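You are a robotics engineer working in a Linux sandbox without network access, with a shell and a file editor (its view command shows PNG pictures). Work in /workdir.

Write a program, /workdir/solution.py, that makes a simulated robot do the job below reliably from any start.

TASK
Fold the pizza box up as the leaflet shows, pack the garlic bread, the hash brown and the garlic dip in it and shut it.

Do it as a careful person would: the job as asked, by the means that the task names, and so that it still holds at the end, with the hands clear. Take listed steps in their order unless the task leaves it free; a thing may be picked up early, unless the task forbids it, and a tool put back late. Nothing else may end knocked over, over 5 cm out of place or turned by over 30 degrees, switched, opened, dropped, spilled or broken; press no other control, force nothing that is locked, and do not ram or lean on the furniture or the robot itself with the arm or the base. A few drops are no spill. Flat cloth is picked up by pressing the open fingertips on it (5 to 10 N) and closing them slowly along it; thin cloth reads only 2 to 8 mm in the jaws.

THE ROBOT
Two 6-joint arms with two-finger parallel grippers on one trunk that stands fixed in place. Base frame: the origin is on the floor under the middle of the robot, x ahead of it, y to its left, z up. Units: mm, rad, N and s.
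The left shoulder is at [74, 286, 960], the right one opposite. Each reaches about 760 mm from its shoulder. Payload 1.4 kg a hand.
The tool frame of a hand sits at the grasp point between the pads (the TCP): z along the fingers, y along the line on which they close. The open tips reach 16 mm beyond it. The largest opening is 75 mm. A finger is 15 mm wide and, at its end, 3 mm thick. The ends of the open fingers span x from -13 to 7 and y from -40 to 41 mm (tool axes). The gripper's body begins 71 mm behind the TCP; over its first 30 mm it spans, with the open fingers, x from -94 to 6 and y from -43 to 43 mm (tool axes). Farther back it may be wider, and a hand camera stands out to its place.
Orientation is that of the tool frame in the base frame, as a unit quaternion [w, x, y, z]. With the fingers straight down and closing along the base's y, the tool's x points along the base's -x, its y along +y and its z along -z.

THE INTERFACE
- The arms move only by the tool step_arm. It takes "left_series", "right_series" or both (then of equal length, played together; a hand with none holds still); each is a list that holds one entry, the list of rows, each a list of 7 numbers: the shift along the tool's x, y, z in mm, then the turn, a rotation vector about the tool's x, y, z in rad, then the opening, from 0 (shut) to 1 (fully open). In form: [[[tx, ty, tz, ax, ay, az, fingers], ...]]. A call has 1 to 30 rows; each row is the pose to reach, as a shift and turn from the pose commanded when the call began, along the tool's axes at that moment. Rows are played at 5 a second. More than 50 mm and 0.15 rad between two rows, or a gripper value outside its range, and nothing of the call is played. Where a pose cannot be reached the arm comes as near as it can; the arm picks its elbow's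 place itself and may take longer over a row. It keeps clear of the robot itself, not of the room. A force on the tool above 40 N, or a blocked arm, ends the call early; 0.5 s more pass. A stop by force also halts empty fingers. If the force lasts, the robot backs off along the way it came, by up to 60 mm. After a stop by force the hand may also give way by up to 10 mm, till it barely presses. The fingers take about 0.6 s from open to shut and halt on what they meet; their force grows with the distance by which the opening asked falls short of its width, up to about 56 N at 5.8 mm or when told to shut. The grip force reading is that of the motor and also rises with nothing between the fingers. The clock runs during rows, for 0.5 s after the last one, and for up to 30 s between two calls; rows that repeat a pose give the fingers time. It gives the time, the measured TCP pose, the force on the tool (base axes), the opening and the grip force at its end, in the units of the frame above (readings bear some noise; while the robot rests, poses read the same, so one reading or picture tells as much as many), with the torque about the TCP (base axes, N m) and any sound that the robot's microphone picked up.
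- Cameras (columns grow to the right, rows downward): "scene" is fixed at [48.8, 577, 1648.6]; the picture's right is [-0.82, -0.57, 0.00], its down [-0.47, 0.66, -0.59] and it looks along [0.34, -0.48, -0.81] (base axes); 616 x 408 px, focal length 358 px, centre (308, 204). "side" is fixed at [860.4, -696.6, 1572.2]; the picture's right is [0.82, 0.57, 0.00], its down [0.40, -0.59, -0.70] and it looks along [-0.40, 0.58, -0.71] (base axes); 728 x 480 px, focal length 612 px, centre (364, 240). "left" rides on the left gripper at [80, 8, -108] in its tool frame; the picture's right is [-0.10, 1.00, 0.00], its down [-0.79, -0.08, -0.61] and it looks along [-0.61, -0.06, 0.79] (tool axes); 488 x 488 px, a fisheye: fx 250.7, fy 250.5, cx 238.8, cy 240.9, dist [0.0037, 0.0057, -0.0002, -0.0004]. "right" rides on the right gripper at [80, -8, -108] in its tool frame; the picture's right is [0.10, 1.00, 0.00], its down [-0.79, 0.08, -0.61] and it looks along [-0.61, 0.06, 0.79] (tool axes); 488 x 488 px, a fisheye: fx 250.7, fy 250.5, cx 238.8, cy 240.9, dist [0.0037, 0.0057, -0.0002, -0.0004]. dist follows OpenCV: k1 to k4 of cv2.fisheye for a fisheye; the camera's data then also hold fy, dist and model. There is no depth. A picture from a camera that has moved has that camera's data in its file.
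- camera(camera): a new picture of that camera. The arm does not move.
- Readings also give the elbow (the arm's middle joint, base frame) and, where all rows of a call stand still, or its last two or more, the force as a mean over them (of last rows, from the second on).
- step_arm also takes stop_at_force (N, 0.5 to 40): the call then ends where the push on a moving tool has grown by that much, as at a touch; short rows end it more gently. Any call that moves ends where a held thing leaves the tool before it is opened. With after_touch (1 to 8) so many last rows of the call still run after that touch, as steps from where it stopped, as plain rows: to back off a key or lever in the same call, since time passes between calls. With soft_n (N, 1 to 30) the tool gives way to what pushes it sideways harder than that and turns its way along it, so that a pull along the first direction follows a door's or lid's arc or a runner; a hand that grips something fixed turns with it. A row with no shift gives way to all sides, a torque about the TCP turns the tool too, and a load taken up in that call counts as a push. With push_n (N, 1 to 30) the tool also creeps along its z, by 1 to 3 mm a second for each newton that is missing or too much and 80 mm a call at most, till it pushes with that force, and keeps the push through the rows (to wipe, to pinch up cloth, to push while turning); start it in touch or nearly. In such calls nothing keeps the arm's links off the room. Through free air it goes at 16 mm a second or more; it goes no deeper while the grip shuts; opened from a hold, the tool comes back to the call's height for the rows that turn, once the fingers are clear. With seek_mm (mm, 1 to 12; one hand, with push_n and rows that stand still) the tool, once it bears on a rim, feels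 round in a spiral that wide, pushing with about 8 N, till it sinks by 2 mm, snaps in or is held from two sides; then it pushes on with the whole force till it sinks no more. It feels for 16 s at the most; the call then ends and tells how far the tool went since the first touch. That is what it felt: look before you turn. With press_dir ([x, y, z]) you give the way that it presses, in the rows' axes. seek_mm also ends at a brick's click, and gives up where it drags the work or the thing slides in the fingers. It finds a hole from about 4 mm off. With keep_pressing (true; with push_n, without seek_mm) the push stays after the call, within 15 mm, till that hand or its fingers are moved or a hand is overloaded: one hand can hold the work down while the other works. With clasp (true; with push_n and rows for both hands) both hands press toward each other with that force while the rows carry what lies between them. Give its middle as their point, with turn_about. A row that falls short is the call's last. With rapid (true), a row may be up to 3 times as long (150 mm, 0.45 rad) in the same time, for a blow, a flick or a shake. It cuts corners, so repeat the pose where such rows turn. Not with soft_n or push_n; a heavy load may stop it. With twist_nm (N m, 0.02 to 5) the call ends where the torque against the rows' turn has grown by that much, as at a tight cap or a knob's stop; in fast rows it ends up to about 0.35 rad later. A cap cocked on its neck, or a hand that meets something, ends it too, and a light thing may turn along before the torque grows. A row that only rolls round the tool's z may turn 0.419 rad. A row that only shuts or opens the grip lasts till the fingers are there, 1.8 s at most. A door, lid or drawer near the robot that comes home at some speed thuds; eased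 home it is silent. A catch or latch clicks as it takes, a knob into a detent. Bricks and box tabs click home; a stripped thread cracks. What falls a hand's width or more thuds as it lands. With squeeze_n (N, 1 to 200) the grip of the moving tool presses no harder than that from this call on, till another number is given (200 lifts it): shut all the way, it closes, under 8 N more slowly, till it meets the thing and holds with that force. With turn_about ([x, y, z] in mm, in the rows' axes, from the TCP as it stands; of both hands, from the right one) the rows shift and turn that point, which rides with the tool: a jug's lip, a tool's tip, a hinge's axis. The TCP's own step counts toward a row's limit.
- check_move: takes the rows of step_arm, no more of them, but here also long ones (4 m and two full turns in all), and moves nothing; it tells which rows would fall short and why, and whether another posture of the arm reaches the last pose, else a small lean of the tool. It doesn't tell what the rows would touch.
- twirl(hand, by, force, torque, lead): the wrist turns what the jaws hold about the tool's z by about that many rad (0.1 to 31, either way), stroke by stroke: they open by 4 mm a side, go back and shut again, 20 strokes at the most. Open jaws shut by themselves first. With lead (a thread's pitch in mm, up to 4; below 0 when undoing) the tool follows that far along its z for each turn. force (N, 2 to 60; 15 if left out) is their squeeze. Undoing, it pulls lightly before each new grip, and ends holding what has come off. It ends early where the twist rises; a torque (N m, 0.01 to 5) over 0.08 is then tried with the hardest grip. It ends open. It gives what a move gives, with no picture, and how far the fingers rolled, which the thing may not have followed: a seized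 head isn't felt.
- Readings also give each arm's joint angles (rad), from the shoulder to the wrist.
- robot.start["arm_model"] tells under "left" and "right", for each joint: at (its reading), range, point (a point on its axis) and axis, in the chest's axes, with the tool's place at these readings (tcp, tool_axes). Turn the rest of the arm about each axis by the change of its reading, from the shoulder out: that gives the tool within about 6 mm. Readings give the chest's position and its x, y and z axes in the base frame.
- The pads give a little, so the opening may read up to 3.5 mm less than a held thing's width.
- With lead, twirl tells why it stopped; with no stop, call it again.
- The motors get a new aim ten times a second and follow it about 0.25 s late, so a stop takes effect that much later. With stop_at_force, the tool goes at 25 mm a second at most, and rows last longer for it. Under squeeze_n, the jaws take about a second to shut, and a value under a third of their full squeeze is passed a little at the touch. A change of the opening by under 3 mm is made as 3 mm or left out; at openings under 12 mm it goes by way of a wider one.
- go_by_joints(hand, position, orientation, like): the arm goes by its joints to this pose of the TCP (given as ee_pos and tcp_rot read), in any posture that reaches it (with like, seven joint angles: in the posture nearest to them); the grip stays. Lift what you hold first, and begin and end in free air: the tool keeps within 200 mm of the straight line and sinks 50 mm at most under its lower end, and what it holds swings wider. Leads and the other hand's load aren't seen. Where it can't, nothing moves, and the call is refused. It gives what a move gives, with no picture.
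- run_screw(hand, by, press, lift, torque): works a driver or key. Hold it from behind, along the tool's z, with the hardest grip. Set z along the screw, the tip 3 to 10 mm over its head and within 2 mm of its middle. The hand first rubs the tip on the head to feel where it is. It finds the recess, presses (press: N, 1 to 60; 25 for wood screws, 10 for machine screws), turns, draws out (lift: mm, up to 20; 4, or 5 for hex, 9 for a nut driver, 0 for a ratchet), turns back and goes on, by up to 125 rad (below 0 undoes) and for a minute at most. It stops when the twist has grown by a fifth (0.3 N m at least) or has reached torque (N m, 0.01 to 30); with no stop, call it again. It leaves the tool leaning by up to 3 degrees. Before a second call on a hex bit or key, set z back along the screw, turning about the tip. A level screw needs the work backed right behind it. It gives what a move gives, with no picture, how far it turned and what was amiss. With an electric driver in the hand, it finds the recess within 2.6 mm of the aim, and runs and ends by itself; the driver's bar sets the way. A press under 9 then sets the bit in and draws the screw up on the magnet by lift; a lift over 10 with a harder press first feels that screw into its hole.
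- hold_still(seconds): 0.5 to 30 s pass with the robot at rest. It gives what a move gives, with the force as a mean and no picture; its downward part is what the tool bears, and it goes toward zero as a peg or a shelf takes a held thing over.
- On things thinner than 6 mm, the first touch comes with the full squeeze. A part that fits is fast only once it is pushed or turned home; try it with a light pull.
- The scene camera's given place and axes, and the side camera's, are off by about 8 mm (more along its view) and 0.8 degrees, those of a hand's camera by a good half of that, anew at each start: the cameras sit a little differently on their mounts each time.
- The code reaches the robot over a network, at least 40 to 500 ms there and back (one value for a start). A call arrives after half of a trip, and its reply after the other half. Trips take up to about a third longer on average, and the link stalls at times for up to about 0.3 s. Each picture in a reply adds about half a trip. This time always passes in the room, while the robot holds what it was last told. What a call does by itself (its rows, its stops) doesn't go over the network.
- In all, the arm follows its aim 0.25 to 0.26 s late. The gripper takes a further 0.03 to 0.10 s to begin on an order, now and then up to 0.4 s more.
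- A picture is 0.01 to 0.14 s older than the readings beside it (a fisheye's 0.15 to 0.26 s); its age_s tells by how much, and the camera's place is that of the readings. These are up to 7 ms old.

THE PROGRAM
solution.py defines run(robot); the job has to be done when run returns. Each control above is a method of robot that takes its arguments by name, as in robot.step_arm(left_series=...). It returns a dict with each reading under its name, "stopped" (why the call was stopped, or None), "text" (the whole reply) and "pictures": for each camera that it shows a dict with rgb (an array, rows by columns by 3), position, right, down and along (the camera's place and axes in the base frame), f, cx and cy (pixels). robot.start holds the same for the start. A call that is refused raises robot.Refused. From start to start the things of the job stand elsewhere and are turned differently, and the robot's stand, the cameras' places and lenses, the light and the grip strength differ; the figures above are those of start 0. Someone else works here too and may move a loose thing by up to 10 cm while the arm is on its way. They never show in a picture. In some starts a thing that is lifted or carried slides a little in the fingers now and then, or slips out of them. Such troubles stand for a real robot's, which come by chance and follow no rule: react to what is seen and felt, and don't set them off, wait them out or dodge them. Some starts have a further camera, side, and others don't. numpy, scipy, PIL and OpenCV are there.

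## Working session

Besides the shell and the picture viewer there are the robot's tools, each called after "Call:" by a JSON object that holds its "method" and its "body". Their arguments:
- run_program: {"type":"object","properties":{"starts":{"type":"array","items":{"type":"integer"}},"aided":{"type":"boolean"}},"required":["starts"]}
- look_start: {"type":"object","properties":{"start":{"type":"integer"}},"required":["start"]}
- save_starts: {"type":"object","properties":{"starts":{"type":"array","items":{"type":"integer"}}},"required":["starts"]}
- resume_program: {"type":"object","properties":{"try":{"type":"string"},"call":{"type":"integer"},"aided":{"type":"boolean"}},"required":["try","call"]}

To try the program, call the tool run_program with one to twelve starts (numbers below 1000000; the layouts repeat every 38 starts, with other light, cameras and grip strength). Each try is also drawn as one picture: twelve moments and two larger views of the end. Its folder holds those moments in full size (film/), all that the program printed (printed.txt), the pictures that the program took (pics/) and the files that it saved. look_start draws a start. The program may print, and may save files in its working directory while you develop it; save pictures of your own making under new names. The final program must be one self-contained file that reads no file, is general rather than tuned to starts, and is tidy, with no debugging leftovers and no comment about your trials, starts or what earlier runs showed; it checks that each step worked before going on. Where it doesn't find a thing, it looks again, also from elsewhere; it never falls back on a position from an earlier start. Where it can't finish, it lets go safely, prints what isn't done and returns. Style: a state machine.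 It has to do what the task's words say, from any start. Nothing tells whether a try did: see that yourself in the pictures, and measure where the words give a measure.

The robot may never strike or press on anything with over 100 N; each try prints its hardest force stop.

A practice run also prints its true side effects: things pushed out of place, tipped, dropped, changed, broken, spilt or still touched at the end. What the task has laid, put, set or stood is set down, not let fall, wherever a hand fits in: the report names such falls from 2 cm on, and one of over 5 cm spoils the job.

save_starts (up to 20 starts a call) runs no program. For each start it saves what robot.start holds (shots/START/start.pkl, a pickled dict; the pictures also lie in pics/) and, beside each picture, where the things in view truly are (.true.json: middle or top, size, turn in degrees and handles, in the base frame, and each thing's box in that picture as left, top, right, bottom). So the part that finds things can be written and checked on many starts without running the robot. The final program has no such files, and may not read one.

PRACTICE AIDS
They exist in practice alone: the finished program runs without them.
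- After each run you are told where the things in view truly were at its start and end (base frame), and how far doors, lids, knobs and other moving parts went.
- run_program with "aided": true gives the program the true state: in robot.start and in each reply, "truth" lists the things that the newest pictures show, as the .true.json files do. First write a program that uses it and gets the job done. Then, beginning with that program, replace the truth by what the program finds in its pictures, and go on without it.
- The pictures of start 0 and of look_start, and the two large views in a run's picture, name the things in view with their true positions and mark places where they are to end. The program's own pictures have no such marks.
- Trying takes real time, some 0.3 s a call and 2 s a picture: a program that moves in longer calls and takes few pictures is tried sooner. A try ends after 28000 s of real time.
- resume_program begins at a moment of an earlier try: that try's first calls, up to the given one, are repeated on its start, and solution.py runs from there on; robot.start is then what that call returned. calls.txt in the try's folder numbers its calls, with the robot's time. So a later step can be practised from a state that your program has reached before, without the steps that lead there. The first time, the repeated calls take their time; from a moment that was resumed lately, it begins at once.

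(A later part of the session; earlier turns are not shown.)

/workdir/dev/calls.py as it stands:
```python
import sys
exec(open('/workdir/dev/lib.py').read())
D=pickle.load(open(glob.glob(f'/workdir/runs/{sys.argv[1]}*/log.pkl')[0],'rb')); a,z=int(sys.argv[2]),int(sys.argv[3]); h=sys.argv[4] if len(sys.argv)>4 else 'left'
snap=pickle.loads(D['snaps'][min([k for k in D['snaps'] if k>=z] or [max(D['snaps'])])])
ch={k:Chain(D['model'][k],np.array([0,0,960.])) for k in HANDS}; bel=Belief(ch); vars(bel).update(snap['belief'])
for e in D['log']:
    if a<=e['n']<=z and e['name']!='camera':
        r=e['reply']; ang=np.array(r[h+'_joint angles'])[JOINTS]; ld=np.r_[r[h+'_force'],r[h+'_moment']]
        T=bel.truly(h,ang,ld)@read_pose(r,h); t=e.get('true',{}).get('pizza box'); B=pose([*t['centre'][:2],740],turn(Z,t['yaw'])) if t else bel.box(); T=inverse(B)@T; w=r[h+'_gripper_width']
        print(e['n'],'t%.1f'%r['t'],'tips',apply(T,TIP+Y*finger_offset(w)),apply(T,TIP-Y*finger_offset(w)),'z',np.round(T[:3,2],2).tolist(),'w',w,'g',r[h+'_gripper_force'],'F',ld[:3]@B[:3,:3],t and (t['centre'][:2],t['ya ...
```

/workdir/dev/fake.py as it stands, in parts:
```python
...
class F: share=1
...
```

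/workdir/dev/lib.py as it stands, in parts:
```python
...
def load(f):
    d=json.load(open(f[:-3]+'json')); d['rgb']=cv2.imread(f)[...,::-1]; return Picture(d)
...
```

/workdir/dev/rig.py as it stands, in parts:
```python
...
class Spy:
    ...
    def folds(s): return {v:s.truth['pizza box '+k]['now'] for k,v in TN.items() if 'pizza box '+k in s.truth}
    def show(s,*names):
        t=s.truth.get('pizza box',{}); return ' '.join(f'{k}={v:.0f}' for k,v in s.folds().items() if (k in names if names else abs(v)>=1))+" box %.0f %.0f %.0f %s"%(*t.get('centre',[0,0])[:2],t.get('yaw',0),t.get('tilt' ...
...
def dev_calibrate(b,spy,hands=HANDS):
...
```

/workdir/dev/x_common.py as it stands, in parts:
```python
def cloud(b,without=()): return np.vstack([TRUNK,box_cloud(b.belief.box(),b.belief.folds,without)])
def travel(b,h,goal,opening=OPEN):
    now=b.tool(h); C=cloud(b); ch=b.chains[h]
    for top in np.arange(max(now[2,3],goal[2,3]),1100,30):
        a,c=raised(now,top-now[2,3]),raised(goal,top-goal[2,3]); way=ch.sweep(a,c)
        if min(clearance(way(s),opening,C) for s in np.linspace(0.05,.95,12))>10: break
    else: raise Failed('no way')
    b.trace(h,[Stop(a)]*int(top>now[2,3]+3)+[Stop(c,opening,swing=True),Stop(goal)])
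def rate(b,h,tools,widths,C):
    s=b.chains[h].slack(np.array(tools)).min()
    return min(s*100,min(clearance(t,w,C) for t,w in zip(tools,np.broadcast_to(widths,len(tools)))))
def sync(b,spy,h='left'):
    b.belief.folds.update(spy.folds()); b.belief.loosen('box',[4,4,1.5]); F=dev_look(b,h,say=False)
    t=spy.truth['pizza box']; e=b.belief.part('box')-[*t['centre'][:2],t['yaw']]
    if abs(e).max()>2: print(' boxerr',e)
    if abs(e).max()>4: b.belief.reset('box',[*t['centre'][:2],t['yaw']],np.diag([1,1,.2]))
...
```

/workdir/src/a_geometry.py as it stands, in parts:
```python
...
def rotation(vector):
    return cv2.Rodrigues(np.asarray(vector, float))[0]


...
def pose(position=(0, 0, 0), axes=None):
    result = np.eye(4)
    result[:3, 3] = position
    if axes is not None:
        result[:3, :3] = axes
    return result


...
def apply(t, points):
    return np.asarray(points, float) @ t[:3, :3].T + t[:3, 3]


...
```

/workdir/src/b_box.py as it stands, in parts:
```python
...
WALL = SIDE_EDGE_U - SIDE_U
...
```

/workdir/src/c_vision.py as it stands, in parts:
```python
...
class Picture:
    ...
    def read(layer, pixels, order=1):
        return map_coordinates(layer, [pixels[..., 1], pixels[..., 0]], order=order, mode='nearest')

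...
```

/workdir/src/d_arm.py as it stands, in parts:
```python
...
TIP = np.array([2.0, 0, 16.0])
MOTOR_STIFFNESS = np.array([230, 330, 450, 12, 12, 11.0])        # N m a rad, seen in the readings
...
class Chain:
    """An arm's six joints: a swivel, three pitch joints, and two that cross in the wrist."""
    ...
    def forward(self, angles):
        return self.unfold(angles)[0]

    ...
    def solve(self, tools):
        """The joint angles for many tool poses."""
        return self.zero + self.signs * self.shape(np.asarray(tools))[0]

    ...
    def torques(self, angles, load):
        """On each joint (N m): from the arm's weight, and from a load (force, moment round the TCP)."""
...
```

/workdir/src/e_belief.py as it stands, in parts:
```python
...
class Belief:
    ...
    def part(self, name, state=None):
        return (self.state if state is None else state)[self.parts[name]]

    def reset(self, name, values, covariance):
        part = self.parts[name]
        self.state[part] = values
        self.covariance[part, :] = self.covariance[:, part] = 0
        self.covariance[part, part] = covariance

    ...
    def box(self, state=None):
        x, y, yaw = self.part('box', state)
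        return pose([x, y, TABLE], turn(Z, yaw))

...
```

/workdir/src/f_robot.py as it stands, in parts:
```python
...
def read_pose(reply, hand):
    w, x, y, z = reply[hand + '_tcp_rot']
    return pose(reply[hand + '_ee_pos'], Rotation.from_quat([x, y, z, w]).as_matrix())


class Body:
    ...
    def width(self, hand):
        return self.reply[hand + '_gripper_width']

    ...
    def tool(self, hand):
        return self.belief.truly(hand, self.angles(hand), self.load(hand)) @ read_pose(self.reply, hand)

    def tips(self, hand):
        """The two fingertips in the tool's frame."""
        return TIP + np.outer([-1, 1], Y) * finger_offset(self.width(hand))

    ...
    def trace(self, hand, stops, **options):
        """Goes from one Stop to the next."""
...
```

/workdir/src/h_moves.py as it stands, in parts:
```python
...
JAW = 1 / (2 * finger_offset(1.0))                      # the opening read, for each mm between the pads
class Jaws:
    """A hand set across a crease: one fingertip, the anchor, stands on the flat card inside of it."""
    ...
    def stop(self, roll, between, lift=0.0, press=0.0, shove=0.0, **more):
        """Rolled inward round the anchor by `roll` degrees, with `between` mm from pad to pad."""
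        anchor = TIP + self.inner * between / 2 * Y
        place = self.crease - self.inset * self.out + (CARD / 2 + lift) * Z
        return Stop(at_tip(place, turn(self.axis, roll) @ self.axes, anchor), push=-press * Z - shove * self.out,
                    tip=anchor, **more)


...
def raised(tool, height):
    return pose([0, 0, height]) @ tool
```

```bash
cd /workdir; cat > dev/fric.py <<'E'
import sys
exec(open('/workdir/dev/lib.py').read())
np.set_printoptions(precision=2)
for f in sorted(glob.glob('/workdir/runs/02[0-4]*/log.pkl')):
    D=pickle.load(open(f,'rb'))
    if 'model' not in D: continue
    h='left'; ch=Chain(D['model'][h],np.array([0,0,960.])); out=[]
    for e in D['log']:
        if e['name']!='step_arm' or 'cmd' not in e or e['reply']['stopped'] or h+'_series' not in e['kw']: continue
        rows=np.array(e['kw'][h+'_series'][0]); T0=e['cmd'][h]; Ts=np.array([T0]+[T0@pose(r[:3],rotation(r[3:6])) for r in rows])
        r=e['reply']
        if apply(read_pose(r,h),TIP)[2]<775: continue
        Q=ch.solve(Ts); q=ch.solve([read_pose(r,h)])[0]
        back=[]
        for j in range(6):
            dq=Q[-1,j]-Q[:,j]; k=np.nonzero(abs(dq)>0.012)[0]; back.append(np.sign(dq[k[-1]]) if len(k) else 0)
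        out.append((back,(Q[-1]-q)*MOTOR_STIFFNESS,np.degrees(Q[-1]-q),np.linalg.norm(Ts[-1][:3,3]-read_pose(r,h)[:3,3])))
    if len(out)<4: continue
    S=np.array([o[0] for o in out]); Tq=np.array([o[1] for o in out]); A=np.array([o[2] for o in out])
    fit=[np.linalg.lstsq(np.c_[S[:,j],np.ones(len(S))],A[:,j],rcond=None)[0] for j in range(6)]
    res=np.array([np.std(A[:,j]-np.c_[S[:,j],np.ones(len(S))]@fit[j]) for j in range(6)])
    print(f[14:25],len(out),'lag deg',np.array(fit)[:,0],'bias',np.array(fit)[:,1],'res',res,'mm %.1f'%np.mean([o[3] for o in out]))
E
python3 dev/fric.py
```

```text
020_start17 5 lag deg [ 0.07 -0.03 -0.22  0.06  0.49  0.17] bias [ 0.05 -0.02  0.25 -0.11 -0.09  0.06] res [0.11 0.08 0.14 0.23 0.08 0.06] mm 1.2
021_start17 7 lag deg [-0.05 -0.03  0.04  0.28  0.09  0.17] bias [ 0.02  0.07 -0.19  0.26 -0.03 -0.05] res [0.05 0.14 0.26 0.27 0.11 0.04] mm 1.0
021_start35 5 lag deg [ 0.1   0.07 -0.12 -0.39  0.16  0.1 ] bias [ 0.03  0.06  0.01 -0.37  0.02  0.02] res [0.16 0.09 0.27 0.23 0.1  0.16] mm 1.2
021_start55 7 lag deg [0.04 0.05 0.02 0.09 0.2  0.19] bias [ 0.11 -0.03 -0.04  0.12  0.13  0.1 ] res [0.1  0.1  0.15 0.24 0.05 0.21] mm 1.1
022_start17 7 lag deg [-0.17  0.05 -0.09  0.1   0.19 -0.  ] bias [ 0.1  -0.16  0.22 -0.09 -0.05  0.12] res [0.29 0.31 0.35 0.21 0.07 0.28] mm 1.7
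023_start17 6 lag deg [ 0.06  0.18 -0.22 -0.06  0.25  0.14] bias [ 0.02 -0.22  0.29 -0.09 -0.    0.04] res [0.16 0.49 0.22 0.35 0.12 0.17] mm 1.5
023_start55 7 lag deg [0.07 0.04 0.19 0.27 0.18 0.2 ] bias [ 0.09  0.07 -0.13  0.15  0.19  0.11] res [0.1  0.17 0.22 0.19 0.16 0.15] mm 1.2
024_start17 6 lag deg [-0.05 -0.   -0.12  0.23  0.18  0.11] bias [ 0.1  -0.02 -0.02  0.28 -0.07  0.08] res [0.19 0.18 0.21 0.16 0.1  0.25] mm 1.4
024_start35 5 lag deg [-0.01  0.04 -0.24 -0.25  0.    0.07] bias [-0.02 -0.01  0.16 -0.32 -0.04 -0.05] res [0.11 0.08 0.22 0.29 0.05 0.16] mm 1.3
024_start55 6 lag deg [0.11 0.02 0.08 0.05 0.13 0.24] bias [ 0.09 -0.03  0.07 -0.04  0.2   0.12] res [0.29 0.07 0.15 0.24 0.18 0.2 ] mm 1.3
```

```bash
cd /workdir; cat runs/023_start17/printed.txt; echo; cat runs/023_start55/printed.txt; python3 dev/calls.py 023_start17 10 24 | cut -c1-200
```

```text
box [364.1 249.3  -5. ]  box 364 249 -5 
== cal @9 t=13
side+ 18 22 9 touch [2.7 3.7] [-0.9  1.1  7.3]
[1:0 g15 A-34.5,1.6 B29.2,-0.9 F8,22][1:0 g15 A-35.6,1.3 B28.0,-1.7 F6,19][6:2 g15 A-51.9,1.3 B10.3,-0.2 F7,22][11:8 g14 A-51.9,0.5 B10.0,4.1 F8,26][16:14 g15 A-53.2,-2.0 B7.9,6.6 F8,26][22:22 g16 A-53.9,-2.1 B5.5,12.5 F4,36]
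 boxerr [6.6 3.4 1.2]
FAILED the left arm stopped: left hand out of reach, approached as far as the arm can: row 2 (row 2: the arm would meet the robot's body; short by 16.0 mm and 0.017 rad)

box [364.1 249.4  -5. ]  box 364 249 -5 
== cal @9 t=16
side+ 18 22 9 touch [2.8 3.4] [-0.8  0.3  9.4]
[1:1 g14 A-33.0,1.6 B30.4,-0.8 F9,22][1:1 g14 A-34.5,1.3 B28.9,-1.4 F7,20][6:1 g14 A-54.9,1.4 B7.6,-1.0 F6,21][11:8 g15 A-54.5,1.2 B7.7,4.5 F8,25][16:14 g16 A-58.0,-2.0 B3.5,5.8 F5,26][22:21 g16 A-56.6,-1.6 B2.9,12.4 F4,35]
 look left 10 0.03 4.2 [ 9.1 10.9  0.9] {}
 boxerr [33.3 -3.1  1.2]
FAILED the left arm stopped: left hand out of reach, approached as far as the arm can: row 2 (row 2: the arm would meet the robot's body; short by 20.0 mm and 0.017 rad)
10 t16.5 tips [80.2  0.7 52.5] [157.4   0.3  52.2] z [-0.0, 0.0, -1.0] w 75.0 g 0.1 F [-2.4  0.2  0.8] ([364.0, 249.0], -5.0) 
12 t18.3 tips [79.2  2.3  4.1] [156.1   2.7   0.1] z [-0.05, 0.01, -1.0] w 74.8 g 0.0 F [-1.   1.   7.3] ([364.0, 249.0], -5.0) 
13 t21.4 tips [86.1  3.4  1.5] [149.8   4.1  -1. ] z [-0.04, 0.0, -1.0] w 61.9 g 15.3 F [ 8.  -0.2 21.5] ([346.0, 251.0], -6.0) 
14 t22.3 tips [84.9  3.8  1.2] [148.6   4.6  -1.7] z [-0.05, 0.01, -1.0] w 61.9 g 15.3 F [ 6.  -0.4 18.9] ([346.0, 251.0], -6.0) 
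15 t23.6 tips [87.8  3.3  1.2] [150.1   3.2  -0.2] z [-0.02, 0.0, -1.0] w 60.5 g 15.3 F [ 7.2  0.8 22.5] ([327.0, 253.0], -6.0) 
16 t24.4 tips [87.9  3.   0.5] [149.9   3.    4.2] z [0.06, -0.0, -1.0] w 60.3 g 14.3 F [ 8.2 -0.1 25.8] ([327.0, 253.0], -6.0) 
17 t25.7 tips [86.7  3.5 -2. ] [147.8   3.4   6.7] z [0.14, 0.0, -0.99] w 59.9 g 14.9 F [ 8.   1.5 26.3] ([327.0, 253.0], -6.0) 
18 t27.0 tips [86.1  1.3 -2. ] [145.5   1.   12.7] z [0.24, -0.01, -0.97] w 59.4 g 15.5 F [ 4.2  1.8 36.1] ([327.0, 253.0], -6.0) 
19 t29.3 tips [110.4   4.2  33.9] [187.5   6.   33.4] z [-0.01, -0.0, -1.0] w 74.9 g 0.0 F [-2.1  0.7  0.5] ([333.0, 252.0], -6.0) 
20 t31.5 tips [-122.9   27.9   51.3] [-45.8  30.   51.2] z [-0.0, -0.0, -1.0] w 74.9 g 0.1 F [ 1.  -1.  -0.5] ([333.0, 252.0], -6.0) 
22 t32.9 tips [-144.1   29.5   20. ] [-67.   30.   22.7] z [0.03, 0.0, -1.0] w 74.9 g 0.1 F [0.4 0.2 0. ] ([333.0, 252.0], -6.0) 
```

```bash
cd /workdir
cat > dev/e18.py <<'E'
def resync(b,h):
    ch=b.chains[h]; q=ch.solve([read_pose(b.reply,h)])[0]; est=ch.forward(q-ch.torques(q,b.load(h))[1]/MOTOR_STIFFNESS)
    d=est[:3,3]-b.commands[h][:3,3]; b.commands[h]=raised(b.commands[h],d[2]); return d
def experiment(b,spy):
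    dev_calibrate(b,spy,['left']); h='left'; first=True
    P=[(24,18,0),(24,21,0),(28,21,0),(24,18,3),(28,24,0),(20,18,0)]; k0=int(abs(b.belief.part('left')[0])*1000)%6
    for k,(name,L,d) in enumerate((('side+',WALL,22),('top',52.5,18),('side-',WALL,22),('flap',40.3,22),('wing+',40.3,22),('wing-',40.3,22))):
        press,sq,shove=P[(k+k0)%6]; B=b.belief.box(); C=cloud(b,[name])
        def score(c):
            J=Jaws(B,name,*c,d); return rate(b,h,[J.stop(0,75,70).tool,J.stop(0,75).tool,J.stop(30,50).tool],[75,75,50],C)-abs(c[0])*.05
        c=max([(a,f) for a in (0,-30,30) for f in(1,-1)],key=score)
        if score(c)<3: print('skip',name); continue
        travel(b,h,Jaws(B,name,*c,d).stop(0,75,60).tool); sync(b,spy); B=b.belief.box()
        J=Jaws(B,name,*c,d); g=d+L; st=J.stop; wide=min(77,g+6)
        b.trace(h,[st(-2.5,wide,9,opening=wide*JAW),st(-2.5,wide,5),st(-2.5,wide,0,3,rows=2)],squeeze_n=sq)
        rows=[st(-2.5,wide,0,press-4,rows=3),st(-2.5,g,0,press-4,rows=2),st(-2.5,g,0,press-4,opening=0,rows=3)]+[st(r,g-2,0,press-4,shove*min(1,r/12)) for r in range(1,32,4)]
        try: b.trace(h,rows,push_n=press,press_dir=(b.commands[h][:3,:3].T@-Z).tolist())
        except Failed as e: print(str(e)[:90])
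        if first: print(b.reply['text'][:400]); first=False
        T=b.tool(h); Q=apply(T,b.tips(h))[::-int(J.inner)]-J.crease; F=b.load(h)[:3]
        print(name,press,sq,shove,f'-> {spy.folds()[name]:.0f} roll {math.degrees(math.asin(T[:3,2]@J.out)):.0f} w{g*JAW:.0f}/{b.width(h):.0f} g{b.reply["left_gripper_force"]:.0f} A{Q[0]@J.out:.1f},{Q[0,2]+1.5:.1f} F{F@J.out:.0f},{F[2]:.0f}',end=' ')
        b.trace(h,[st(29,g,0,10,rows=2,opening=75),st(20,77,12,rows=2),st(0,75,60)]); print('creep',resync(b,h),'rest',spy.show(name)); sync(b,spy)
E
dev/mk dev/e18.py; python3 dev/fake.py 17 | tail -8 | cut -c1-200
```

```text
right_tcp_rot: [-0.003, 0.0, 1.0, -0.001]
right_force: [0.7, 0.2, 
side+ 24 18 0 -> 0 roll 17 w68/0 g0 A-44.7,-13.7 F-1,-0 creep [4.4 2.4 0. ] rest side+=0 box 364 249 -5 
top 24 21 0 -> -0 roll 22 w68/0 g0 A-9.4,-1.7 F1,-0 creep [ 2.6  2.3 -0.2] rest top=-0 box 364 249 -5 
side- 28 21 0 -> 0 roll 18 w68/0 g0 A-37.3,-10.1 F1,-0 creep [ 4.8  2.4 -0. ] rest side-=0 box 364 249 -5 
flap 24 18 3 -> 0 roll 17 w60/0 g0 A-39.8,-14.2 F-1,-0 creep [4.2 4.3 0.3] rest flap=0 box 364 249 -5 
wing+ 28 24 0 -> 0 roll 16 w60/0 g0 A-43.2,-18.9 F-1,-0 creep [ 4.6  3.5 -0.1] rest wing+=0 box 364 249 -5 
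wing- 20 18 0 -> 0 roll 23 w60/0 g0 A-20.3,-5.9 F1,-0 creep [ 4.2  4.4 -0.3] rest wing-=0 box 364 249 -5 
```

Call:
{"method": "run_program", "body": {"starts": [17,35,24], "aided": true}}

```text
start 17: the program ran to its end; ended at 110 s after 45 calls; force stops 0; side effects: none; picture: runs/025_start17/film.png
truly, at the start (base frame, mm): pizza box middle [364.0, 249.0, 741.0], turned -5.0 degrees; garlic bread middle [362.0, -241.0, 760.0], turned -176.0 degrees; pizza box inside top [364.0, 250.0, 743.0], turned -5.0 degrees; hash brown middle [372.0, -151.0, 759.0], turned 174.0 degrees; garlic dip middle [353.0, -68.0, 764.0], turned -168.0 degrees; order board middle [362.0, -156.0, 745.0], turned 180.0 degrees; pizza box inner wall middle [347.0, 65.0, 741.0], turned to 0.0 degrees (shut 90.0, open 0.0); pizza box left front ear middle [227.0, 128.0, 741.0], turned to 0.0 degrees (shut 90.0, open 0.0); pizza box wall top middle [349.0, 91.0, 741.0], turned to -0.0 degrees (shut 90.0, open 0.0); pizza box front wall middle [352.0, 119.0, 741.0], turned to -0.0 degrees (shut 90.0, open 0.0); pizza box left side middle [238.0, 260.0, 741.0], turned to 0.0 degrees (shut 90.0, open 0.0); pizza box right front ear middle [477.0, 105.0, 741.0], turned to -0.0 degrees (shut 90.0, open 0.0); pizza box right side middle [489.0, 237.0, 741.0], turned to 0.0 degrees (shut 90.0, open 0.0); pizza box left back ear middle [250.0, 390.0, 741.0], turned to 0.0 degrees (shut 90.0, open 0.0); pizza box back wall middle [375.0, 379.0, 741.0], turned to -0.0 degrees (shut 90.0, open 0.0); pizza box right back ear middle [500.0, 367.0, 741.0], turned to 0.0 degrees (shut 90.0, open 0.0)
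truly, at the end (base frame, mm): pizza box middle [362.0, 248.0, 742.0], turned -5.0 degrees; garlic bread middle [362.0, -241.0, 760.0], turned -176.0 degrees; pizza box inside top [363.0, 250.0, 743.0], turned -5.0 degrees; hash brown middle [372.0, -151.0, 759.0], turned 174.0 degrees; garlic dip middle [353.0, -68.0, 764.0], turned -168.0 degrees; pizza box left lid wing middle [270.0, 517.0, 742.0], turned to 0.3 degrees (shut 90.0, open 0.0); pizza box lid middle [385.0, 504.0, 741.0], turned to 0.1 degrees (shut 90.0, open 0.0); pizza box left back ear middle [249.0, 389.0, 742.0], turned to 0.1 degrees (shut 90.0, open 0.0); pizza box lid flap middle [395.0, 623.0, 747.0], turned to 17.2 degrees (shut 90.0, open 0.0); pizza box back wall middle [374.0, 379.0, 742.0], turned to -0.1 degrees (shut 90.0, open 0.0); order board middle [362.0, -156.0, 745.0], turned 180.0 degrees; pizza box right lid wing middle [501.0, 497.0, 742.0], turned to 0.4 degrees (shut 90.0, open 0.0); pizza box inner wall middle [346.0, 64.0, 743.0], turned to -1.0 degrees (shut 90.0, open 0.0); pizza box left side middle [237.0, 259.0, 742.0], turned to 0.2 degrees (shut 90.0, open 0.0); pizza box wall top middle [349.0, 91.0, 742.0], turned to 3.1 degrees (shut 90.0, open 0.0); pizza box right back ear middle [499.0, 367.0, 743.0], turned to 0.2 degrees (shut 90.0, open 0.0)
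truly, parts that move: pizza box inner wall turns from 90 (shut) to 0 (open) degrees: 0 at the start, -1.1 to 0 on the way, -1 at the end; pizza box left front ear turns from 90 (shut) to 0 (open) degrees: 0 at the start, 0 to 0.8 on the way, 0.7 at the end; pizza box wall top turns from 90 (shut) to 0 (open) degrees: -0 at the start, -0 to 3.1 on the way, 3.1 at the end; pizza box front wall turns from 90 (shut) to 0 (open) degrees: -0 at the start, -0.1 to 0.2 on the way, 0.2 at the end; pizza box left side turns from 90 (shut) to 0 (open) degrees: 0 at the start, 0 to 0.2 on the way, 0.2 at the end; pizza box right front ear turns from 90 (shut) to 0 (open) degrees: -0 at the start, -0 to 0.1 on the way, 0.1 at the end; pizza box right side turns from 90 (shut) to 0 (open) degrees: 0 at the start, 0 to 3 on the way, 3 at the end; pizza box left back ear turns from 90 (shut) to 0 (open) degrees: 0 at the start, 0 to 0.2 on the way, 0.1 at the end
box [364.1 249.3  -5. ]  box 364 249 -5 
t: 27.2
left_ee_pos: [453.1, 246.3, 761.4]
left_tcp_rot: [0.144, -0.665, 0.714, -0.166]
left_force: [2.2, -0.5, 18.4]
left_moment: [-0.06, 0.21, -0.04]
left_gripper_width: 39.1
left_gripper_force: 0.0
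left_joint angles: [0.007, 0.531, 0.0, 2.262, -0.094, 1.527, 1.515]
left_elbow: [214.1, 299.1, 1188.1]
right_ee_pos: [318.0, -99.5, 952.9]
right_tcp_rot: [-0.003, 0.0, 1.0, -0.001]
right_force: [0.1,
side+ 28 24 0 -> 3 roll 27 w68/39 g0 A-17.0,3.7 F2,18 creep [ 8.1 -3.   1.6] rest side+=3 box 364 249 -5 
top 20 18 0 -> 3 roll 29 w68/50 g0 A-8.8,5.0 F2,13 creep [10.1 -7.   0.3] rest top=3 box 364 250 -5 
 boxerr [ 0.4  3.2 -0.1]
side- 24 18 0 -> 0 roll 28 w68/38 g0 A-13.2,5.0 F4,12 creep [-3.1 -1.  -0.2] rest side-=0 box 362 252 -5 
 boxerr [0.5 4.1 0.1]
flap 24 21 0 -> 25 roll 30 w60/49 g0 A-15.4,6.8 F2,19 creep [11.6 10.1  1. ] rest flap=17 box 362 248 -5 
wing+ 28 21 0 -> 0 roll 27 w60/31 g0 A-20.0,4.6 F-3,24 creep [12.3  4.7  0.3] rest wing+=0 box 362 248 -5 
 boxerr [1.  2.7 0.1]
wing- 24 18 3 -> 0 roll 26 w60/19 g0 A-18.0,6.2 F1,19 creep [-4.4 -8.7  0.6] rest wing-=0 box 362 248 -5 
 boxerr [0.9 2.6 0.2]

start 35: the program ran to its end; ended at 100 s after 39 calls; force stops 1, the hardest at 40 N; side effects: none; picture: runs/025_start35/film.png
truly, at the start (base frame, mm): pizza box middle [405.0, 235.0, 741.0], turned -11.0 degrees; garlic bread middle [444.0, -226.0, 760.0], turned -170.0 degrees; pizza box inside top [406.0, 237.0, 743.0], turned -11.0 degrees; hash brown middle [444.0, -136.0, 759.0], turned -180.0 degrees; garlic dip middle [415.0, -56.0, 764.0], turned -162.0 degrees; pizza box left front ear middle [257.0, 129.0, 741.0], turned to -0.0 degrees (shut 90.0, open 0.0); pizza box front wall middle [380.0, 107.0, 741.0], turned to -0.0 degrees (shut 90.0, open 0.0); pizza box wall top middle [375.0, 80.0, 741.0], turned to 0.0 degrees (shut 90.0, open 0.0); pizza box inner wall middle [370.0, 53.0, 741.0], turned to 0.0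 degrees (shut 90.0, open 0.0); pizza box left side middle [282.0, 259.0, 741.0], turned to 0.0 degrees (shut 90.0, open 0.0); pizza box right front ear middle [503.0, 81.0, 741.0], turned to -0.0 degrees (shut 90.0, open 0.0); order board middle [435.0, -142.0, 745.0], turned -174.0 degrees; pizza box right side middle [529.0, 211.0, 741.0], turned to 0.0 degrees (shut 90.0, open 0.0); pizza box left back ear middle [307.0, 387.0, 741.0], turned to 0.0 degrees (shut 90.0, open 0.0); pizza box back wall middle [431.0, 363.0, 741.0], turned to -0.0 degrees (shut 90.0, open 0.0); pizza box right back ear middle [554.0, 339.0, 741.0], turned to 0.0 degrees (shut 90.0, open 0.0)
truly, at the end (base frame, mm): pizza box middle [402.0, 240.0, 742.0], turned -11.0 degrees; garlic bread middle [444.0, -226.0, 760.0], turned -170.0 degrees; pizza box inside top [402.0, 242.0, 743.0], turned -11.0 degrees; hash brown middle [444.0, -136.0, 759.0], turned -180.0 degrees; garlic dip middle [415.0, -56.0, 764.0], turned -162.0 degrees; pizza box left lid wing middle [339.0, 517.0, 748.0], turned to 19.4 degrees (shut 90.0, open 0.0); pizza box left back ear middle [304.0, 392.0, 742.0], turned to 0.1 degrees (shut 90.0, open 0.0); pizza box lid middle [451.0, 492.0, 741.0], turned to 0.1 degrees (shut 90.0, open 0.0); pizza box back wall middle [427.0, 368.0, 742.0], turned to -0.1 degrees (shut 90.0, open 0.0); pizza box lid flap middle [474.0, 610.0, 742.0], turned to 0.1 degrees (shut 90.0, open 0.0); pizza box right lid wing middle [565.0, 473.0, 745.0], turned to 11.6 degrees (shut 90.0, open 0.0); pizza box left side middle [279.0, 264.0, 742.0], turned to 0.1 degrees (shut 90.0, open 0.0); pizza box right back ear middle [550.0, 344.0, 742.0], turned to 0.3 degrees (shut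 90.0, open 0.0); order board middle [435.0, -142.0, 745.0], turned -174.0 degrees; pizza box inner wall middle [366.0, 59.0, 744.0], turned to -0.8 degrees (shut 90.0, open 0.0); pizza box right side middle [525.0, 216.0, 742.0], turned to 0.2 degrees (shut 90.0, open 0.0)
truly, parts that move: pizza box left front ear turns from 90 (shut) to 0 (open) degrees: -0 at the start, -0 to 0.1 on the way, 0.1 at the end; pizza box front wall turns from 90 (shut) to 0 (open) degrees: -0 at the start, -0.1 to 0.1 on the way, 0 at the end; pizza box wall top turns from 90 (shut) to 0 (open) degrees: 0 at the start, 0 to 6.1 on the way, 6.1 at the end; pizza box inner wall turns from 90 (shut) to 0 (open) degrees: 0 at the start, -0.9 to 0 on the way, -0.8 at the end; pizza box left side turns from 90 (shut) to 0 (open) degrees: 0 at the start, 0 to 0.1 on the way, 0.1 at the end; pizza box right front ear turns from 90 (shut) to 0 (open) degrees: -0 at the start, -0 to 0.1 on the way, 0.1 at the end; pizza box right side turns from 90 (shut) to 0 (open) degrees: 0 at the start, 0 to 0.2 on the way, 0.2 at the end; pizza box left back ear turns from 90 (shut) to 0 (open) degrees: 0 at the start, 0 to 0.1 on the way, 0.1 at the end
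box [403.9 235.3 -11. ]  box 405 235 -11 
the left arm stopped: stopped in row 6 (left hand): the force on the tool passed its limit
t: 22.3
left_ee_pos: [518.3, 212.3, 758.2]
left_tcp_rot: [-0.015, -0.617, 0.787, -0.008]
left_force: [1.8, 1.3, 6.9]
left_moment: [0.08, -0.02, -0.05]
left_gripper_width: 67.5
left_gripper_force: 0.2
left_joint angles: [0.084, 1.009, 0.0, 1.225, 0.918, 1.538, 1.414]
left_elbow: [303.0, 278.9, 1101.0]
right_ee_pos: [304.3, -137.3, 1002.2]
right_tcp_rot: [0.001, -0.002, 1.0, 0.003]
right_force: [-0.
side+ 28 24 0 -> 0 roll -2 w68/68 g0 A-19.9,5.5 F2,7 creep [13.7  0.4 -4. ] rest side+=0 box 404 235 -11 
top 20 18 0 -> 6 roll 29 w68/57 g0 A-11.3,5.9 F3,13 creep [-3.7  2.9  1.9] rest top=6 box 405 239 -11 
side- 24 18 0 -> 0 roll 25 w68/8 g0 A-12.9,6.2 F2,8 creep [-3.7  2.9  1.9] rest side-=0 box 403 241 -11 
skip flap
wing+ 28 21 0 -> 12 roll 27 w60/39 g0 A-20.4,2.3 F-0,23 creep [14.5  6.   3.5] rest wing+=12 box 402 240 -11 
wing- 24 18 3 -> 48 roll 30 w60/53 g8 A-16.9,7.5 F5,22 creep [-11.5  -6.9   4.1] rest wing-=19 box 402 240 -11

start 24: the program ran to its end; ended at 94 s after 39 calls; force stops 0; side effects: none; picture: runs/025_start24/film.png
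truly, at the start (base frame, mm): pizza box middle [325.0, 222.0, 741.0], turned 1.0 degrees; garlic bread middle [385.0, -100.0, 760.0], turned -4.0 degrees; pizza box inside top [325.0, 224.0, 743.0], turned 1.0 degrees; hash brown middle [363.0, -188.0, 759.0], turned -14.0 degrees; garlic dip middle [371.0, -273.0, 764.0], turned 4.0 degrees; pizza box front wall middle [326.0, 92.0, 741.0], turned to -0.0 degrees (shut 90.0, open 0.0); pizza box wall top middle [327.0, 64.0, 741.0], turned to 0.0 degrees (shut 90.0, open 0.0); pizza box inner wall middle [327.0, 37.0, 741.0], turned to 0.0 degrees (shut 90.0, open 0.0); pizza box left front ear middle [201.0, 88.0, 741.0], turned to -0.0 degrees (shut 90.0, open 0.0); pizza box right front ear middle [452.0, 91.0, 741.0], turned to -0.0 degrees (shut 90.0, open 0.0); pizza box left side middle [199.0, 221.0, 741.0], turned to 0.0 degrees (shut 90.0, open 0.0); pizza box right side middle [450.0, 224.0, 741.0], turned to 0.0 degrees (shut 90.0, open 0.0); pizza box back wall middle [323.0, 353.0, 741.0], turned to -0.0 degrees (shut 90.0, open 0.0); pizza box left back ear middle [197.0, 351.0, 741.0], turned to 0.0 degrees (shut 90.0, open 0.0); pizza box right back ear middle [448.0, 354.0, 741.0], turned to 0.0 degrees (shut 90.0, open 0.0); order board middle [373.0, -184.0, 745.0], turned -8.0 degrees
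truly, at the end (base frame, mm): pizza box middle [317.0, 222.0, 742.0], turned 1.0 degrees; garlic bread middle [385.0, -100.0, 760.0], turned -4.0 degrees; pizza box inside top [317.0, 224.0, 743.0], turned 1.0 degrees; hash brown middle [363.0, -188.0, 759.0], turned -14.0 degrees; garlic dip middle [371.0, -273.0, 764.0], turned 4.0 degrees; pizza box left lid wing middle [196.0, 480.0, 742.0], turned to 0.2 degrees (shut 90.0, open 0.0); pizza box lid middle [312.0, 479.0, 741.0], turned to 0.0 degrees (shut 90.0, open 0.0); pizza box left back ear middle [189.0, 350.0, 742.0], turned to 0.0 degrees (shut 90.0, open 0.0); pizza box lid flap middle [310.0, 599.0, 748.0], turned to 18.0 degrees (shut 90.0, open 0.0); pizza box back wall middle [314.0, 353.0, 742.0], turned to -0.0 degrees (shut 90.0, open 0.0); pizza box right lid wing middle [427.0, 484.0, 745.0], turned to 11.4 degrees (shut 90.0, open 0.0); pizza box left side middle [191.0, 220.0, 742.0], turned to 0.0 degrees (shut 90.0, open 0.0); pizza box right back ear middle [439.0, 355.0, 748.0], turned to 0.1 degrees (shut 90.0, open 0.0); pizza box right side middle [442.0, 225.0, 748.0], turned to 14.6 degrees (shut 90.0, open 0.0); order board middle [373.0, -184.0, 745.0], turned -8.0 degrees; pizza box left front ear middle [194.0, 88.0, 742.0], turned to 0.3 degrees (shut 90.0, open 0.0)
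truly, parts that move: pizza box front wall turns from 90 (shut) to 0 (open) degrees: -0 at the start, -0.1 to 0.1 on the way, 0 at the end; pizza box wall top turns from 90 (shut) to 0 (open) degrees: 0 at the start, 0 to 0.9 on the way, 0.9 at the end; pizza box inner wall turns from 90 (shut) to 0 (open) degrees: 0 at the start, -0.8 to 0 on the way, -0.8 at the end; pizza box left front ear turns from 90 (shut) to 0 (open) degrees: -0 at the start, -0 to 0.3 on the way, 0.3 at the end; pizza box right front ear turns from 90 (shut) to 0 (open) degrees: -0 at the start, -0 to 0.1 on the way, 0.1 at the end; pizza box left side turns from 90 (shut) to 0 (open) degrees: 0 at the start, 0 to 0 on the way, 0 at the end; pizza box right side turns from 90 (shut) to 0 (open) degrees: 0 at the start, 0 to 14.6 on the way, 14.6 at the end; pizza box back wall turns from 90 (shut) to 0 (open) degrees: -0 at the start, -0.2 to -0 on the way, -0 at the end
box [324.6 222.2   0.9]  box 325 222 1 
t: 26.8
left_ee_pos: [421.5, 213.7, 766.8]
left_tcp_rot: [0.176, 0.684, 0.69, 0.157]
left_force: [2.2, 0.3, 14.7]
left_moment: [0.07, 0.16, -0.08]
left_gripper_width: 44.9
left_gripper_force: 0.1
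left_joint angles: [0.417, 0.482, 0.0, 2.323, -0.112, 1.735, -1.185]
left_elbow: [190.0, 241.9, 1194.0]
right_ee_pos: [267.3, -450.1, 996.7]
right_tcp_rot: [0.0, 0.002, 1.0, -0.004]
right_force: [-0.3, 0.
side+ 24 18 0 -> 15 roll 28 w68/45 g0 A-14.2,6.3 F2,15 creep [12.8 -2.5  2.6] rest side+=15 box 319 223 0 
top 24 21 0 -> 1 roll 28 w68/45 g0 A-11.5,5.7 F-0,18 creep [ 8.8 -7.4  1.4] rest top=1 box 319 225 0 
skip side-
flap 24 18 3 -> 46 roll 30 w60/52 g8 A-15.5,7.7 F5,23 creep [1.7 6.3 2.2] rest flap=18 box 319 222 0 
wing+ 28 24 0 -> 11 roll 27 w60/32 g0 A-15.7,6.8 F1,20 creep [7.3 1.9 2.7] rest wing+=11 box 317 222 1 
wing- 20 18 0 -> 0 roll 27 w60/30 g0 A-14.5,6.3 F1,14 creep [-6.3 -6.1  0.6] rest wing-=0 box 317 222 1
```

```bash
cd /workdir
cat > dev/e19.py <<'E'
def first_stroke(b,spy,h,name,J,L,sq,target,share):
    g=J.inset+L; st=J.stop; wide=min(77,g+6); press=18; shove=0; log=[]
    def state():
        T=b.tool(h); F=b.load(h)[:3]; return math.degrees(math.asin(T[:3,2]@J.out)),F@J.out,F[2]
    def say(): r,S,P=state(); log.append(f'{spy.folds()[name]:.0f}/{r:.0f} w{b.width(h)-g*JAW:.0f} {S:.0f},{P:.0f}')
    try:
        b.trace(h,[st(-3.5,wide,9,opening=wide*JAW),st(-3.5,wide,5),st(-3.5,wide,0,2,rows=2),st(-3.5,g-1,0,2,opening=(g-1)*JAW,rows=2),st(-3.5,g-1,0,press,rows=3)],squeeze_n=sq); say()
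        press+=np.clip(target-state()[2],-8,8)
        b.trace(h,[st(-3.5,g-1,0,press,rows=2),st(-3.5,g-2,0,press,opening=0,rows=2)]); say()
        order=-3.5
        for k in range(10):
            r,S,P=state(); w=b.width(h)/JAW
            if r>22 or w<g-18 or b.reply[h+'_gripper_force']<6: break
            press+=0.6*np.clip(target-P,-10,5); order+=5
            if r>0: shove+=np.clip(0.7*(share*target-S),-3,3)
            J.inset=w+1-L
            b.trace(h,[st(order,w+1,0,press,shove)]); say()
    except Failed as e: log.append(str(e)[20:70])
    r=state()[0]; J.crease=J.crease+J.out*((apply(b.tool(h),b.tips(h))[int(J.inner>0)]-J.crease)@J.out+J.inset)
    b.trace(h,[st(r,g,0,8,rows=2,opening=75),st(.7*r,77,12,rows=2),st(0,75,60)]); print(name,sq,target,share,' | '.join(log),'REST',spy.show(name))
def experiment(b,spy):
    dev_calibrate(b,spy,['left']); h='left'
    P=[(18,27,.3),(21,27,.3),(18,27,.2)]; k0=int(abs(b.belief.part('left')[0])*1000)%6
    for k,(name,L,d) in enumerate((('side+',WALL,23),('top',52.5,19),('side-',WALL,23),('flap',40.3,25),('wing+',40.3,25),('wing-',40.3,25))):
        B=b.belief.box(); C=cloud(b,[name])
        def score(c):
            J=Jaws(B,name,*c,d); return rate(b,h,[J.stop(0,75,70).tool,J.stop(0,75).tool,J.stop(30,50).tool],[75,75,50],C)-abs(c[0])*.05
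        c=max([(a,f) for a in (0,-30,30) for f in(1,-1)],key=score)
        if score(c)<3: print('skip',name); continue
        travel(b,h,Jaws(B,name,*c,d).stop(0,75,60).tool); sync(b,spy); B=b.belief.box()
        first_stroke(b,spy,h,name,Jaws(B,name,*c,d),L,*P[(k+k0)%3])
        t=spy.truth['pizza box']; b.belief.reset('box',[*t['centre'][:2],t['yaw']],np.diag([4,4,.5]))
E
dev/mk dev/e19.py; python3 dev/fake.py 17 | tail -4 | cut -c1-200
```

```text
LIMIT -0.08769619893296518
wing+ 21 27 0.3 0/-1 w-1 -1,-0 | 0/0 w-63 -1,-0 REST wing+=0 box 364 249 -5 
LIMIT -0.08769619893296518
wing- 18 27 0.2 0/2 w-1 1,-0 | 0/4 w-63 1,-0 REST wing-=0 box 364 249 -5 
```

Call:
{"method": "run_program", "body": {"starts": [17,35], "aided": true}}

```text
start 17: the program ran to its end; ended at 130 s after 66 calls; force stops 0; side effects: none; picture: runs/026_start17/film.png
truly, at the start (base frame, mm): pizza box middle [364.0, 249.0, 741.0], turned -5.0 degrees; garlic bread middle [362.0, -241.0, 760.0], turned -176.0 degrees; pizza box inside top [364.0, 250.0, 743.0], turned -5.0 degrees; hash brown middle [372.0, -151.0, 759.0], turned 174.0 degrees; garlic dip middle [353.0, -68.0, 764.0], turned -168.0 degrees; order board middle [362.0, -156.0, 745.0], turned 180.0 degrees; pizza box inner wall middle [347.0, 65.0, 741.0], turned to 0.0 degrees (shut 90.0, open 0.0); pizza box left front ear middle [227.0, 128.0, 741.0], turned to 0.0 degrees (shut 90.0, open 0.0); pizza box wall top middle [349.0, 91.0, 741.0], turned to -0.0 degrees (shut 90.0, open 0.0); pizza box front wall middle [352.0, 119.0, 741.0], turned to -0.0 degrees (shut 90.0, open 0.0); pizza box left side middle [238.0, 260.0, 741.0], turned to 0.0 degrees (shut 90.0, open 0.0); pizza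 box right front ear middle [477.0, 105.0, 741.0], turned to -0.0 degrees (shut 90.0, open 0.0); pizza box right side middle [489.0, 237.0, 741.0], turned to 0.0 degrees (shut 90.0, open 0.0); pizza box left back ear middle [250.0, 390.0, 741.0], turned to 0.0 degrees (shut 90.0, open 0.0); pizza box back wall middle [375.0, 379.0, 741.0], turned to -0.0 degrees (shut 90.0, open 0.0); pizza box right back ear middle [500.0, 367.0, 741.0], turned to 0.0 degrees (shut 90.0, open 0.0)
truly, at the end (base frame, mm): pizza box middle [368.0, 250.0, 742.0], turned -5.0 degrees; garlic bread middle [362.0, -241.0, 760.0], turned -176.0 degrees; pizza box inside top [368.0, 252.0, 743.0], turned -5.0 degrees; hash brown middle [372.0, -151.0, 759.0], turned 174.0 degrees; garlic dip middle [353.0, -68.0, 764.0], turned -168.0 degrees; pizza box left lid wing middle [275.0, 519.0, 742.0], turned to 0.3 degrees (shut 90.0, open 0.0); pizza box left back ear middle [254.0, 391.0, 745.0], turned to 0.1 degrees (shut 90.0, open 0.0); pizza box lid middle [390.0, 506.0, 741.0], turned to 0.1 degrees (shut 90.0, open 0.0); pizza box back wall middle [379.0, 381.0, 742.0], turned to -0.1 degrees (shut 90.0, open 0.0); pizza box lid flap middle [400.0, 626.0, 746.0], turned to 13.0 degrees (shut 90.0, open 0.0); order board middle [362.0, -156.0, 745.0], turned 180.0 degrees; pizza box left side middle [243.0, 261.0, 744.0], turned to 7.0 degrees (shut 90.0, open 0.0); pizza box right lid wing middle [506.0, 499.0, 742.0], turned to 0.4 degrees (shut 90.0, open 0.0); pizza box inner wall middle [352.0, 66.0, 744.0], turned to 3.9 degrees (shut 90.0, open 0.0); pizza box right back ear middle [504.0, 369.0, 745.0], turned to 0.1 degrees (shut 90.0, open 0.0); pizza box wall top middle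 [354.0, 93.0, 742.0], turned to 1.4 degrees (shut 90.0, open 0.0)
truly, parts that move: pizza box inner wall turns from 90 (shut) to 0 (open) degrees: 0 at the start, -0.1 to 21.1 on the way, 3.9 at the end; pizza box left front ear turns from 90 (shut) to 0 (open) degrees: 0 at the start, 0 to 0.1 on the way, 0.1 at the end; pizza box wall top turns from 90 (shut) to 0 (open) degrees: -0 at the start, -0 to 15.4 on the way, 1.4 at the end; pizza box front wall turns from 90 (shut) to 0 (open) degrees: -0 at the start, -0.2 to 0.1 on the way, 0.1 at the end; pizza box left side turns from 90 (shut) to 0 (open) degrees: 0 at the start, 0 to 23.3 on the way, 7 at the end; pizza box right front ear turns from 90 (shut) to 0 (open) degrees: -0 at the start, -0 to 0.1 on the way, 0.1 at the end; pizza box right side turns from 90 (shut) to 0 (open) degrees: 0 at the start, 0 to 25.5 on the way, 7.1 at the end; pizza box left back ear turns from 90 (shut) to 0 (open) degrees: 0 at the start, 0 to 0.1 on the way, 0.1 at the end
box [364.1 249.4  -5. ]  box 364 249 -5 
side+ 18 27 0.2 0/-2 w-1 -2,23 | 0/-2 w-5 1,26 | 6/2 w-6 -0,28 | 13/7 w-6 4,25 | 19/12 w-7 6,26 | 26/17 w-8 6,24 | 7/21 w-24 4,24 REST side+=7 box 366 249 -5 
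top 18 27 0.3 0/-2 w-1 0,22 | 1/-2 w-2 0,27 | 3/2 w-2 2,29 | 6/7 w-3 4,27 | 10/11 w-3 7,25 | 13/16 w-4 9,26 | 14/22 w-7 8,26 | 15/27 w-13 10,23 REST top=1 box 366 250 -5 
 boxerr [0.4 2.4 0.2]
side- 21 27 0.3 0/-2 w-2 2,25 | 0/-2 w-4 2,24 | 6/2 w-5 1,25 | 13/7 w-5 5,28 | 18/11 w-7 6,22 | 23/16 w-8 8,31 | 7/20 w-17 7,28 REST side-=7 box 368 251 -5 
flap 18 27 0.2 0/-3 w-1 -3,23 | 0/-2 w-4 1,29 | 6/1 w-4 -0,26 | 14/6 w-5 4,24 | 21/11 w-5 4,27 | 28/16 w-6 6,27 | 33/23 w-14 5,25 REST flap=13 box 368 250 -5 
wing+ 18 27 0.3 0/-3 w-1 -5,23 | 0/-2 w-4 1,28 | 7/2 w-4 1,27 | 13/7 w-4 4,23 | 0/9 w-24 3,26 REST wing+=0 box 369 250 -5 
wing- 21 27 0.3 0/-2 w-1 1,25 | 0/-3 w-7 0,23 | 6/2 w-7 3,26 | 13/7 w-8 5,25 | 0/11 w-20 6,20 REST wing-=0 box 368 250 -5

start 35: the program ran to its end; ended at 155 s after 73 calls; force stops 0; side effects: none; picture: runs/026_start35/film.png
truly, at the start (base frame, mm): pizza box middle [405.0, 235.0, 741.0], turned -11.0 degrees; garlic bread middle [444.0, -226.0, 760.0], turned -170.0 degrees; pizza box inside top [406.0, 237.0, 743.0], turned -11.0 degrees; hash brown middle [444.0, -136.0, 759.0], turned -180.0 degrees; garlic dip middle [415.0, -56.0, 764.0], turned -162.0 degrees; pizza box left front ear middle [257.0, 129.0, 741.0], turned to -0.0 degrees (shut 90.0, open 0.0); pizza box front wall middle [380.0, 107.0, 741.0], turned to -0.0 degrees (shut 90.0, open 0.0); pizza box wall top middle [375.0, 80.0, 741.0], turned to 0.0 degrees (shut 90.0, open 0.0); pizza box inner wall middle [370.0, 53.0, 741.0], turned to 0.0 degrees (shut 90.0, open 0.0); pizza box left side middle [282.0, 259.0, 741.0], turned to 0.0 degrees (shut 90.0, open 0.0); pizza box right front ear middle [503.0, 81.0, 741.0], turned to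 -0.0 degrees (shut 90.0, open 0.0); order board middle [435.0, -142.0, 745.0], turned -174.0 degrees; pizza box right side middle [529.0, 211.0, 741.0], turned to 0.0 degrees (shut 90.0, open 0.0); pizza box left back ear middle [307.0, 387.0, 741.0], turned to 0.0 degrees (shut 90.0, open 0.0); pizza box back wall middle [431.0, 363.0, 741.0], turned to -0.0 degrees (shut 90.0, open 0.0); pizza box right back ear middle [554.0, 339.0, 741.0], turned to 0.0 degrees (shut 90.0, open 0.0)
truly, at the end (base frame, mm): pizza box middle [390.0, 230.0, 742.0], turned -12.0 degrees; garlic bread middle [444.0, -226.0, 760.0], turned -170.0 degrees; pizza box inside top [390.0, 232.0, 743.0], turned -12.0 degrees; hash brown middle [444.0, -136.0, 759.0], turned -180.0 degrees; garlic dip middle [415.0, -56.0, 764.0], turned -162.0 degrees; pizza box left lid wing middle [331.0, 508.0, 747.0], turned to 16.7 degrees (shut 90.0, open 0.0); pizza box left back ear middle [295.0, 384.0, 746.0], turned to 0.1 degrees (shut 90.0, open 0.0); pizza box lid middle [443.0, 481.0, 741.0], turned to 0.1 degrees (shut 90.0, open 0.0); pizza box back wall middle [417.0, 358.0, 742.0], turned to -0.2 degrees (shut 90.0, open 0.0); pizza box lid flap middle [468.0, 599.0, 745.0], turned to 9.2 degrees (shut 90.0, open 0.0); pizza box left side middle [268.0, 256.0, 746.0], turned to 11.1 degrees (shut 90.0, open 0.0); pizza box right lid wing middle [557.0, 460.0, 746.0], turned to 13.9 degrees (shut 90.0, open 0.0); pizza box right back ear middle [539.0, 332.0, 746.0], turned to 0.1 degrees (shut 90.0, open 0.0); order board middle [435.0, -142.0, 745.0], turned -174.0 degrees; pizza box inner wall middle [352.0, 50.0, 745.0], turned to 5.8 degrees (shut 90.0, open 0.0); pizza box wall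 top middle [357.0, 76.0, 742.0], turned to 1.7 degrees (shut 90.0, open 0.0)
truly, parts that move: pizza box left front ear turns from 90 (shut) to 0 (open) degrees: -0 at the start, -0 to 0.1 on the way, 0.1 at the end; pizza box front wall turns from 90 (shut) to 0 (open) degrees: -0 at the start, -0.2 to 0.3 on the way, 0.2 at the end; pizza box wall top turns from 90 (shut) to 0 (open) degrees: 0 at the start, 0 to 15 on the way, 1.7 at the end; pizza box inner wall turns from 90 (shut) to 0 (open) degrees: 0 at the start, -0.1 to 24 on the way, 5.8 at the end; pizza box left side turns from 90 (shut) to 0 (open) degrees: 0 at the start, 0 to 32.5 on the way, 11.1 at the end; pizza box right front ear turns from 90 (shut) to 0 (open) degrees: -0 at the start, -0 to -0 on the way, 0 at the end; pizza box right side turns from 90 (shut) to 0 (open) degrees: 0 at the start, 0 to 27.1 on the way, 10.4 at the end; pizza box left back ear turns from 90 (shut) to 0 (open) degrees: 0 at the start, 0 to 0.1 on the way, 0.1 at the end
box [403.9 235.3 -11. ]  box 405 235 -11 
side+ 21 27 0.3 0/-2 w-1 0,24 | 0/-2 w-9 0,26 | 5/1 w-9 0,26 | 12/6 w-9 2,26 | 17/10 w-10 6,26 | 21/14 w-10 8,28 | 27/18 w-11 5,32 | 10/21 w-34 3,28 REST side+=10 box 392 238 -12 
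top 18 27 0.2 0/-2 w-1 1,22 | 1/-2 w-4 2,28 | 3/2 w-4 0,28 | 6/6 w-5 4,26 | 10/11 w-5 4,24 | 13/16 w-6 7,26 | 15/21 w-7 5,28 | 15/27 w-10 7,27 REST top=2 box 392 237 -12 
side- 18 27 0.3 0/-2 w-2 4,26 | 0/-2 w-3 3,28 | 7/2 w-4 2,28 | 14/8 w-4 6,29 | 20/12 w-5 6,23 | 27/18 w-6 9,26 | 32/22 w-8 8,24 REST side-=11 box 391 236 -12 
flap 21 27 0.3 0/-2 w-1 -1,24 | 0/-2 w-6 1,28 | 6/2 w-7 -0,27 | 13/6 w-7 3,25 | 19/11 w-8 8,26 | 25/16 w-13 7,25 | 27/22 w-22 8,24 REST flap=9 box 390 231 -12 
wing+ 18 27 0.2 0/-3 w-1 -3,19 | 0/-3 w-7 -1,30 | 6/1 w-8 1,27 | 12/6 w-8 3,26 | 19/11 w-8 6,24 | 26/16 w-9 7,24 | 32/21 w-12 5,23 | 36/26 w-17 5,27 REST wing+=14 box 391 230 -12 
wing- 18 27 0.3 0/-2 w-1 3,27 | 0/-2 w-5 3,27 | 6/1 w-5 2,22 | 14/7 w-5 7,26 | 22/12 w-6 8,26 | 29/17 w-7 5,26 | 35/21 w-8 8,29 | 41/27 w-12 8,25 REST wing-=17 box 390 230 -12
```

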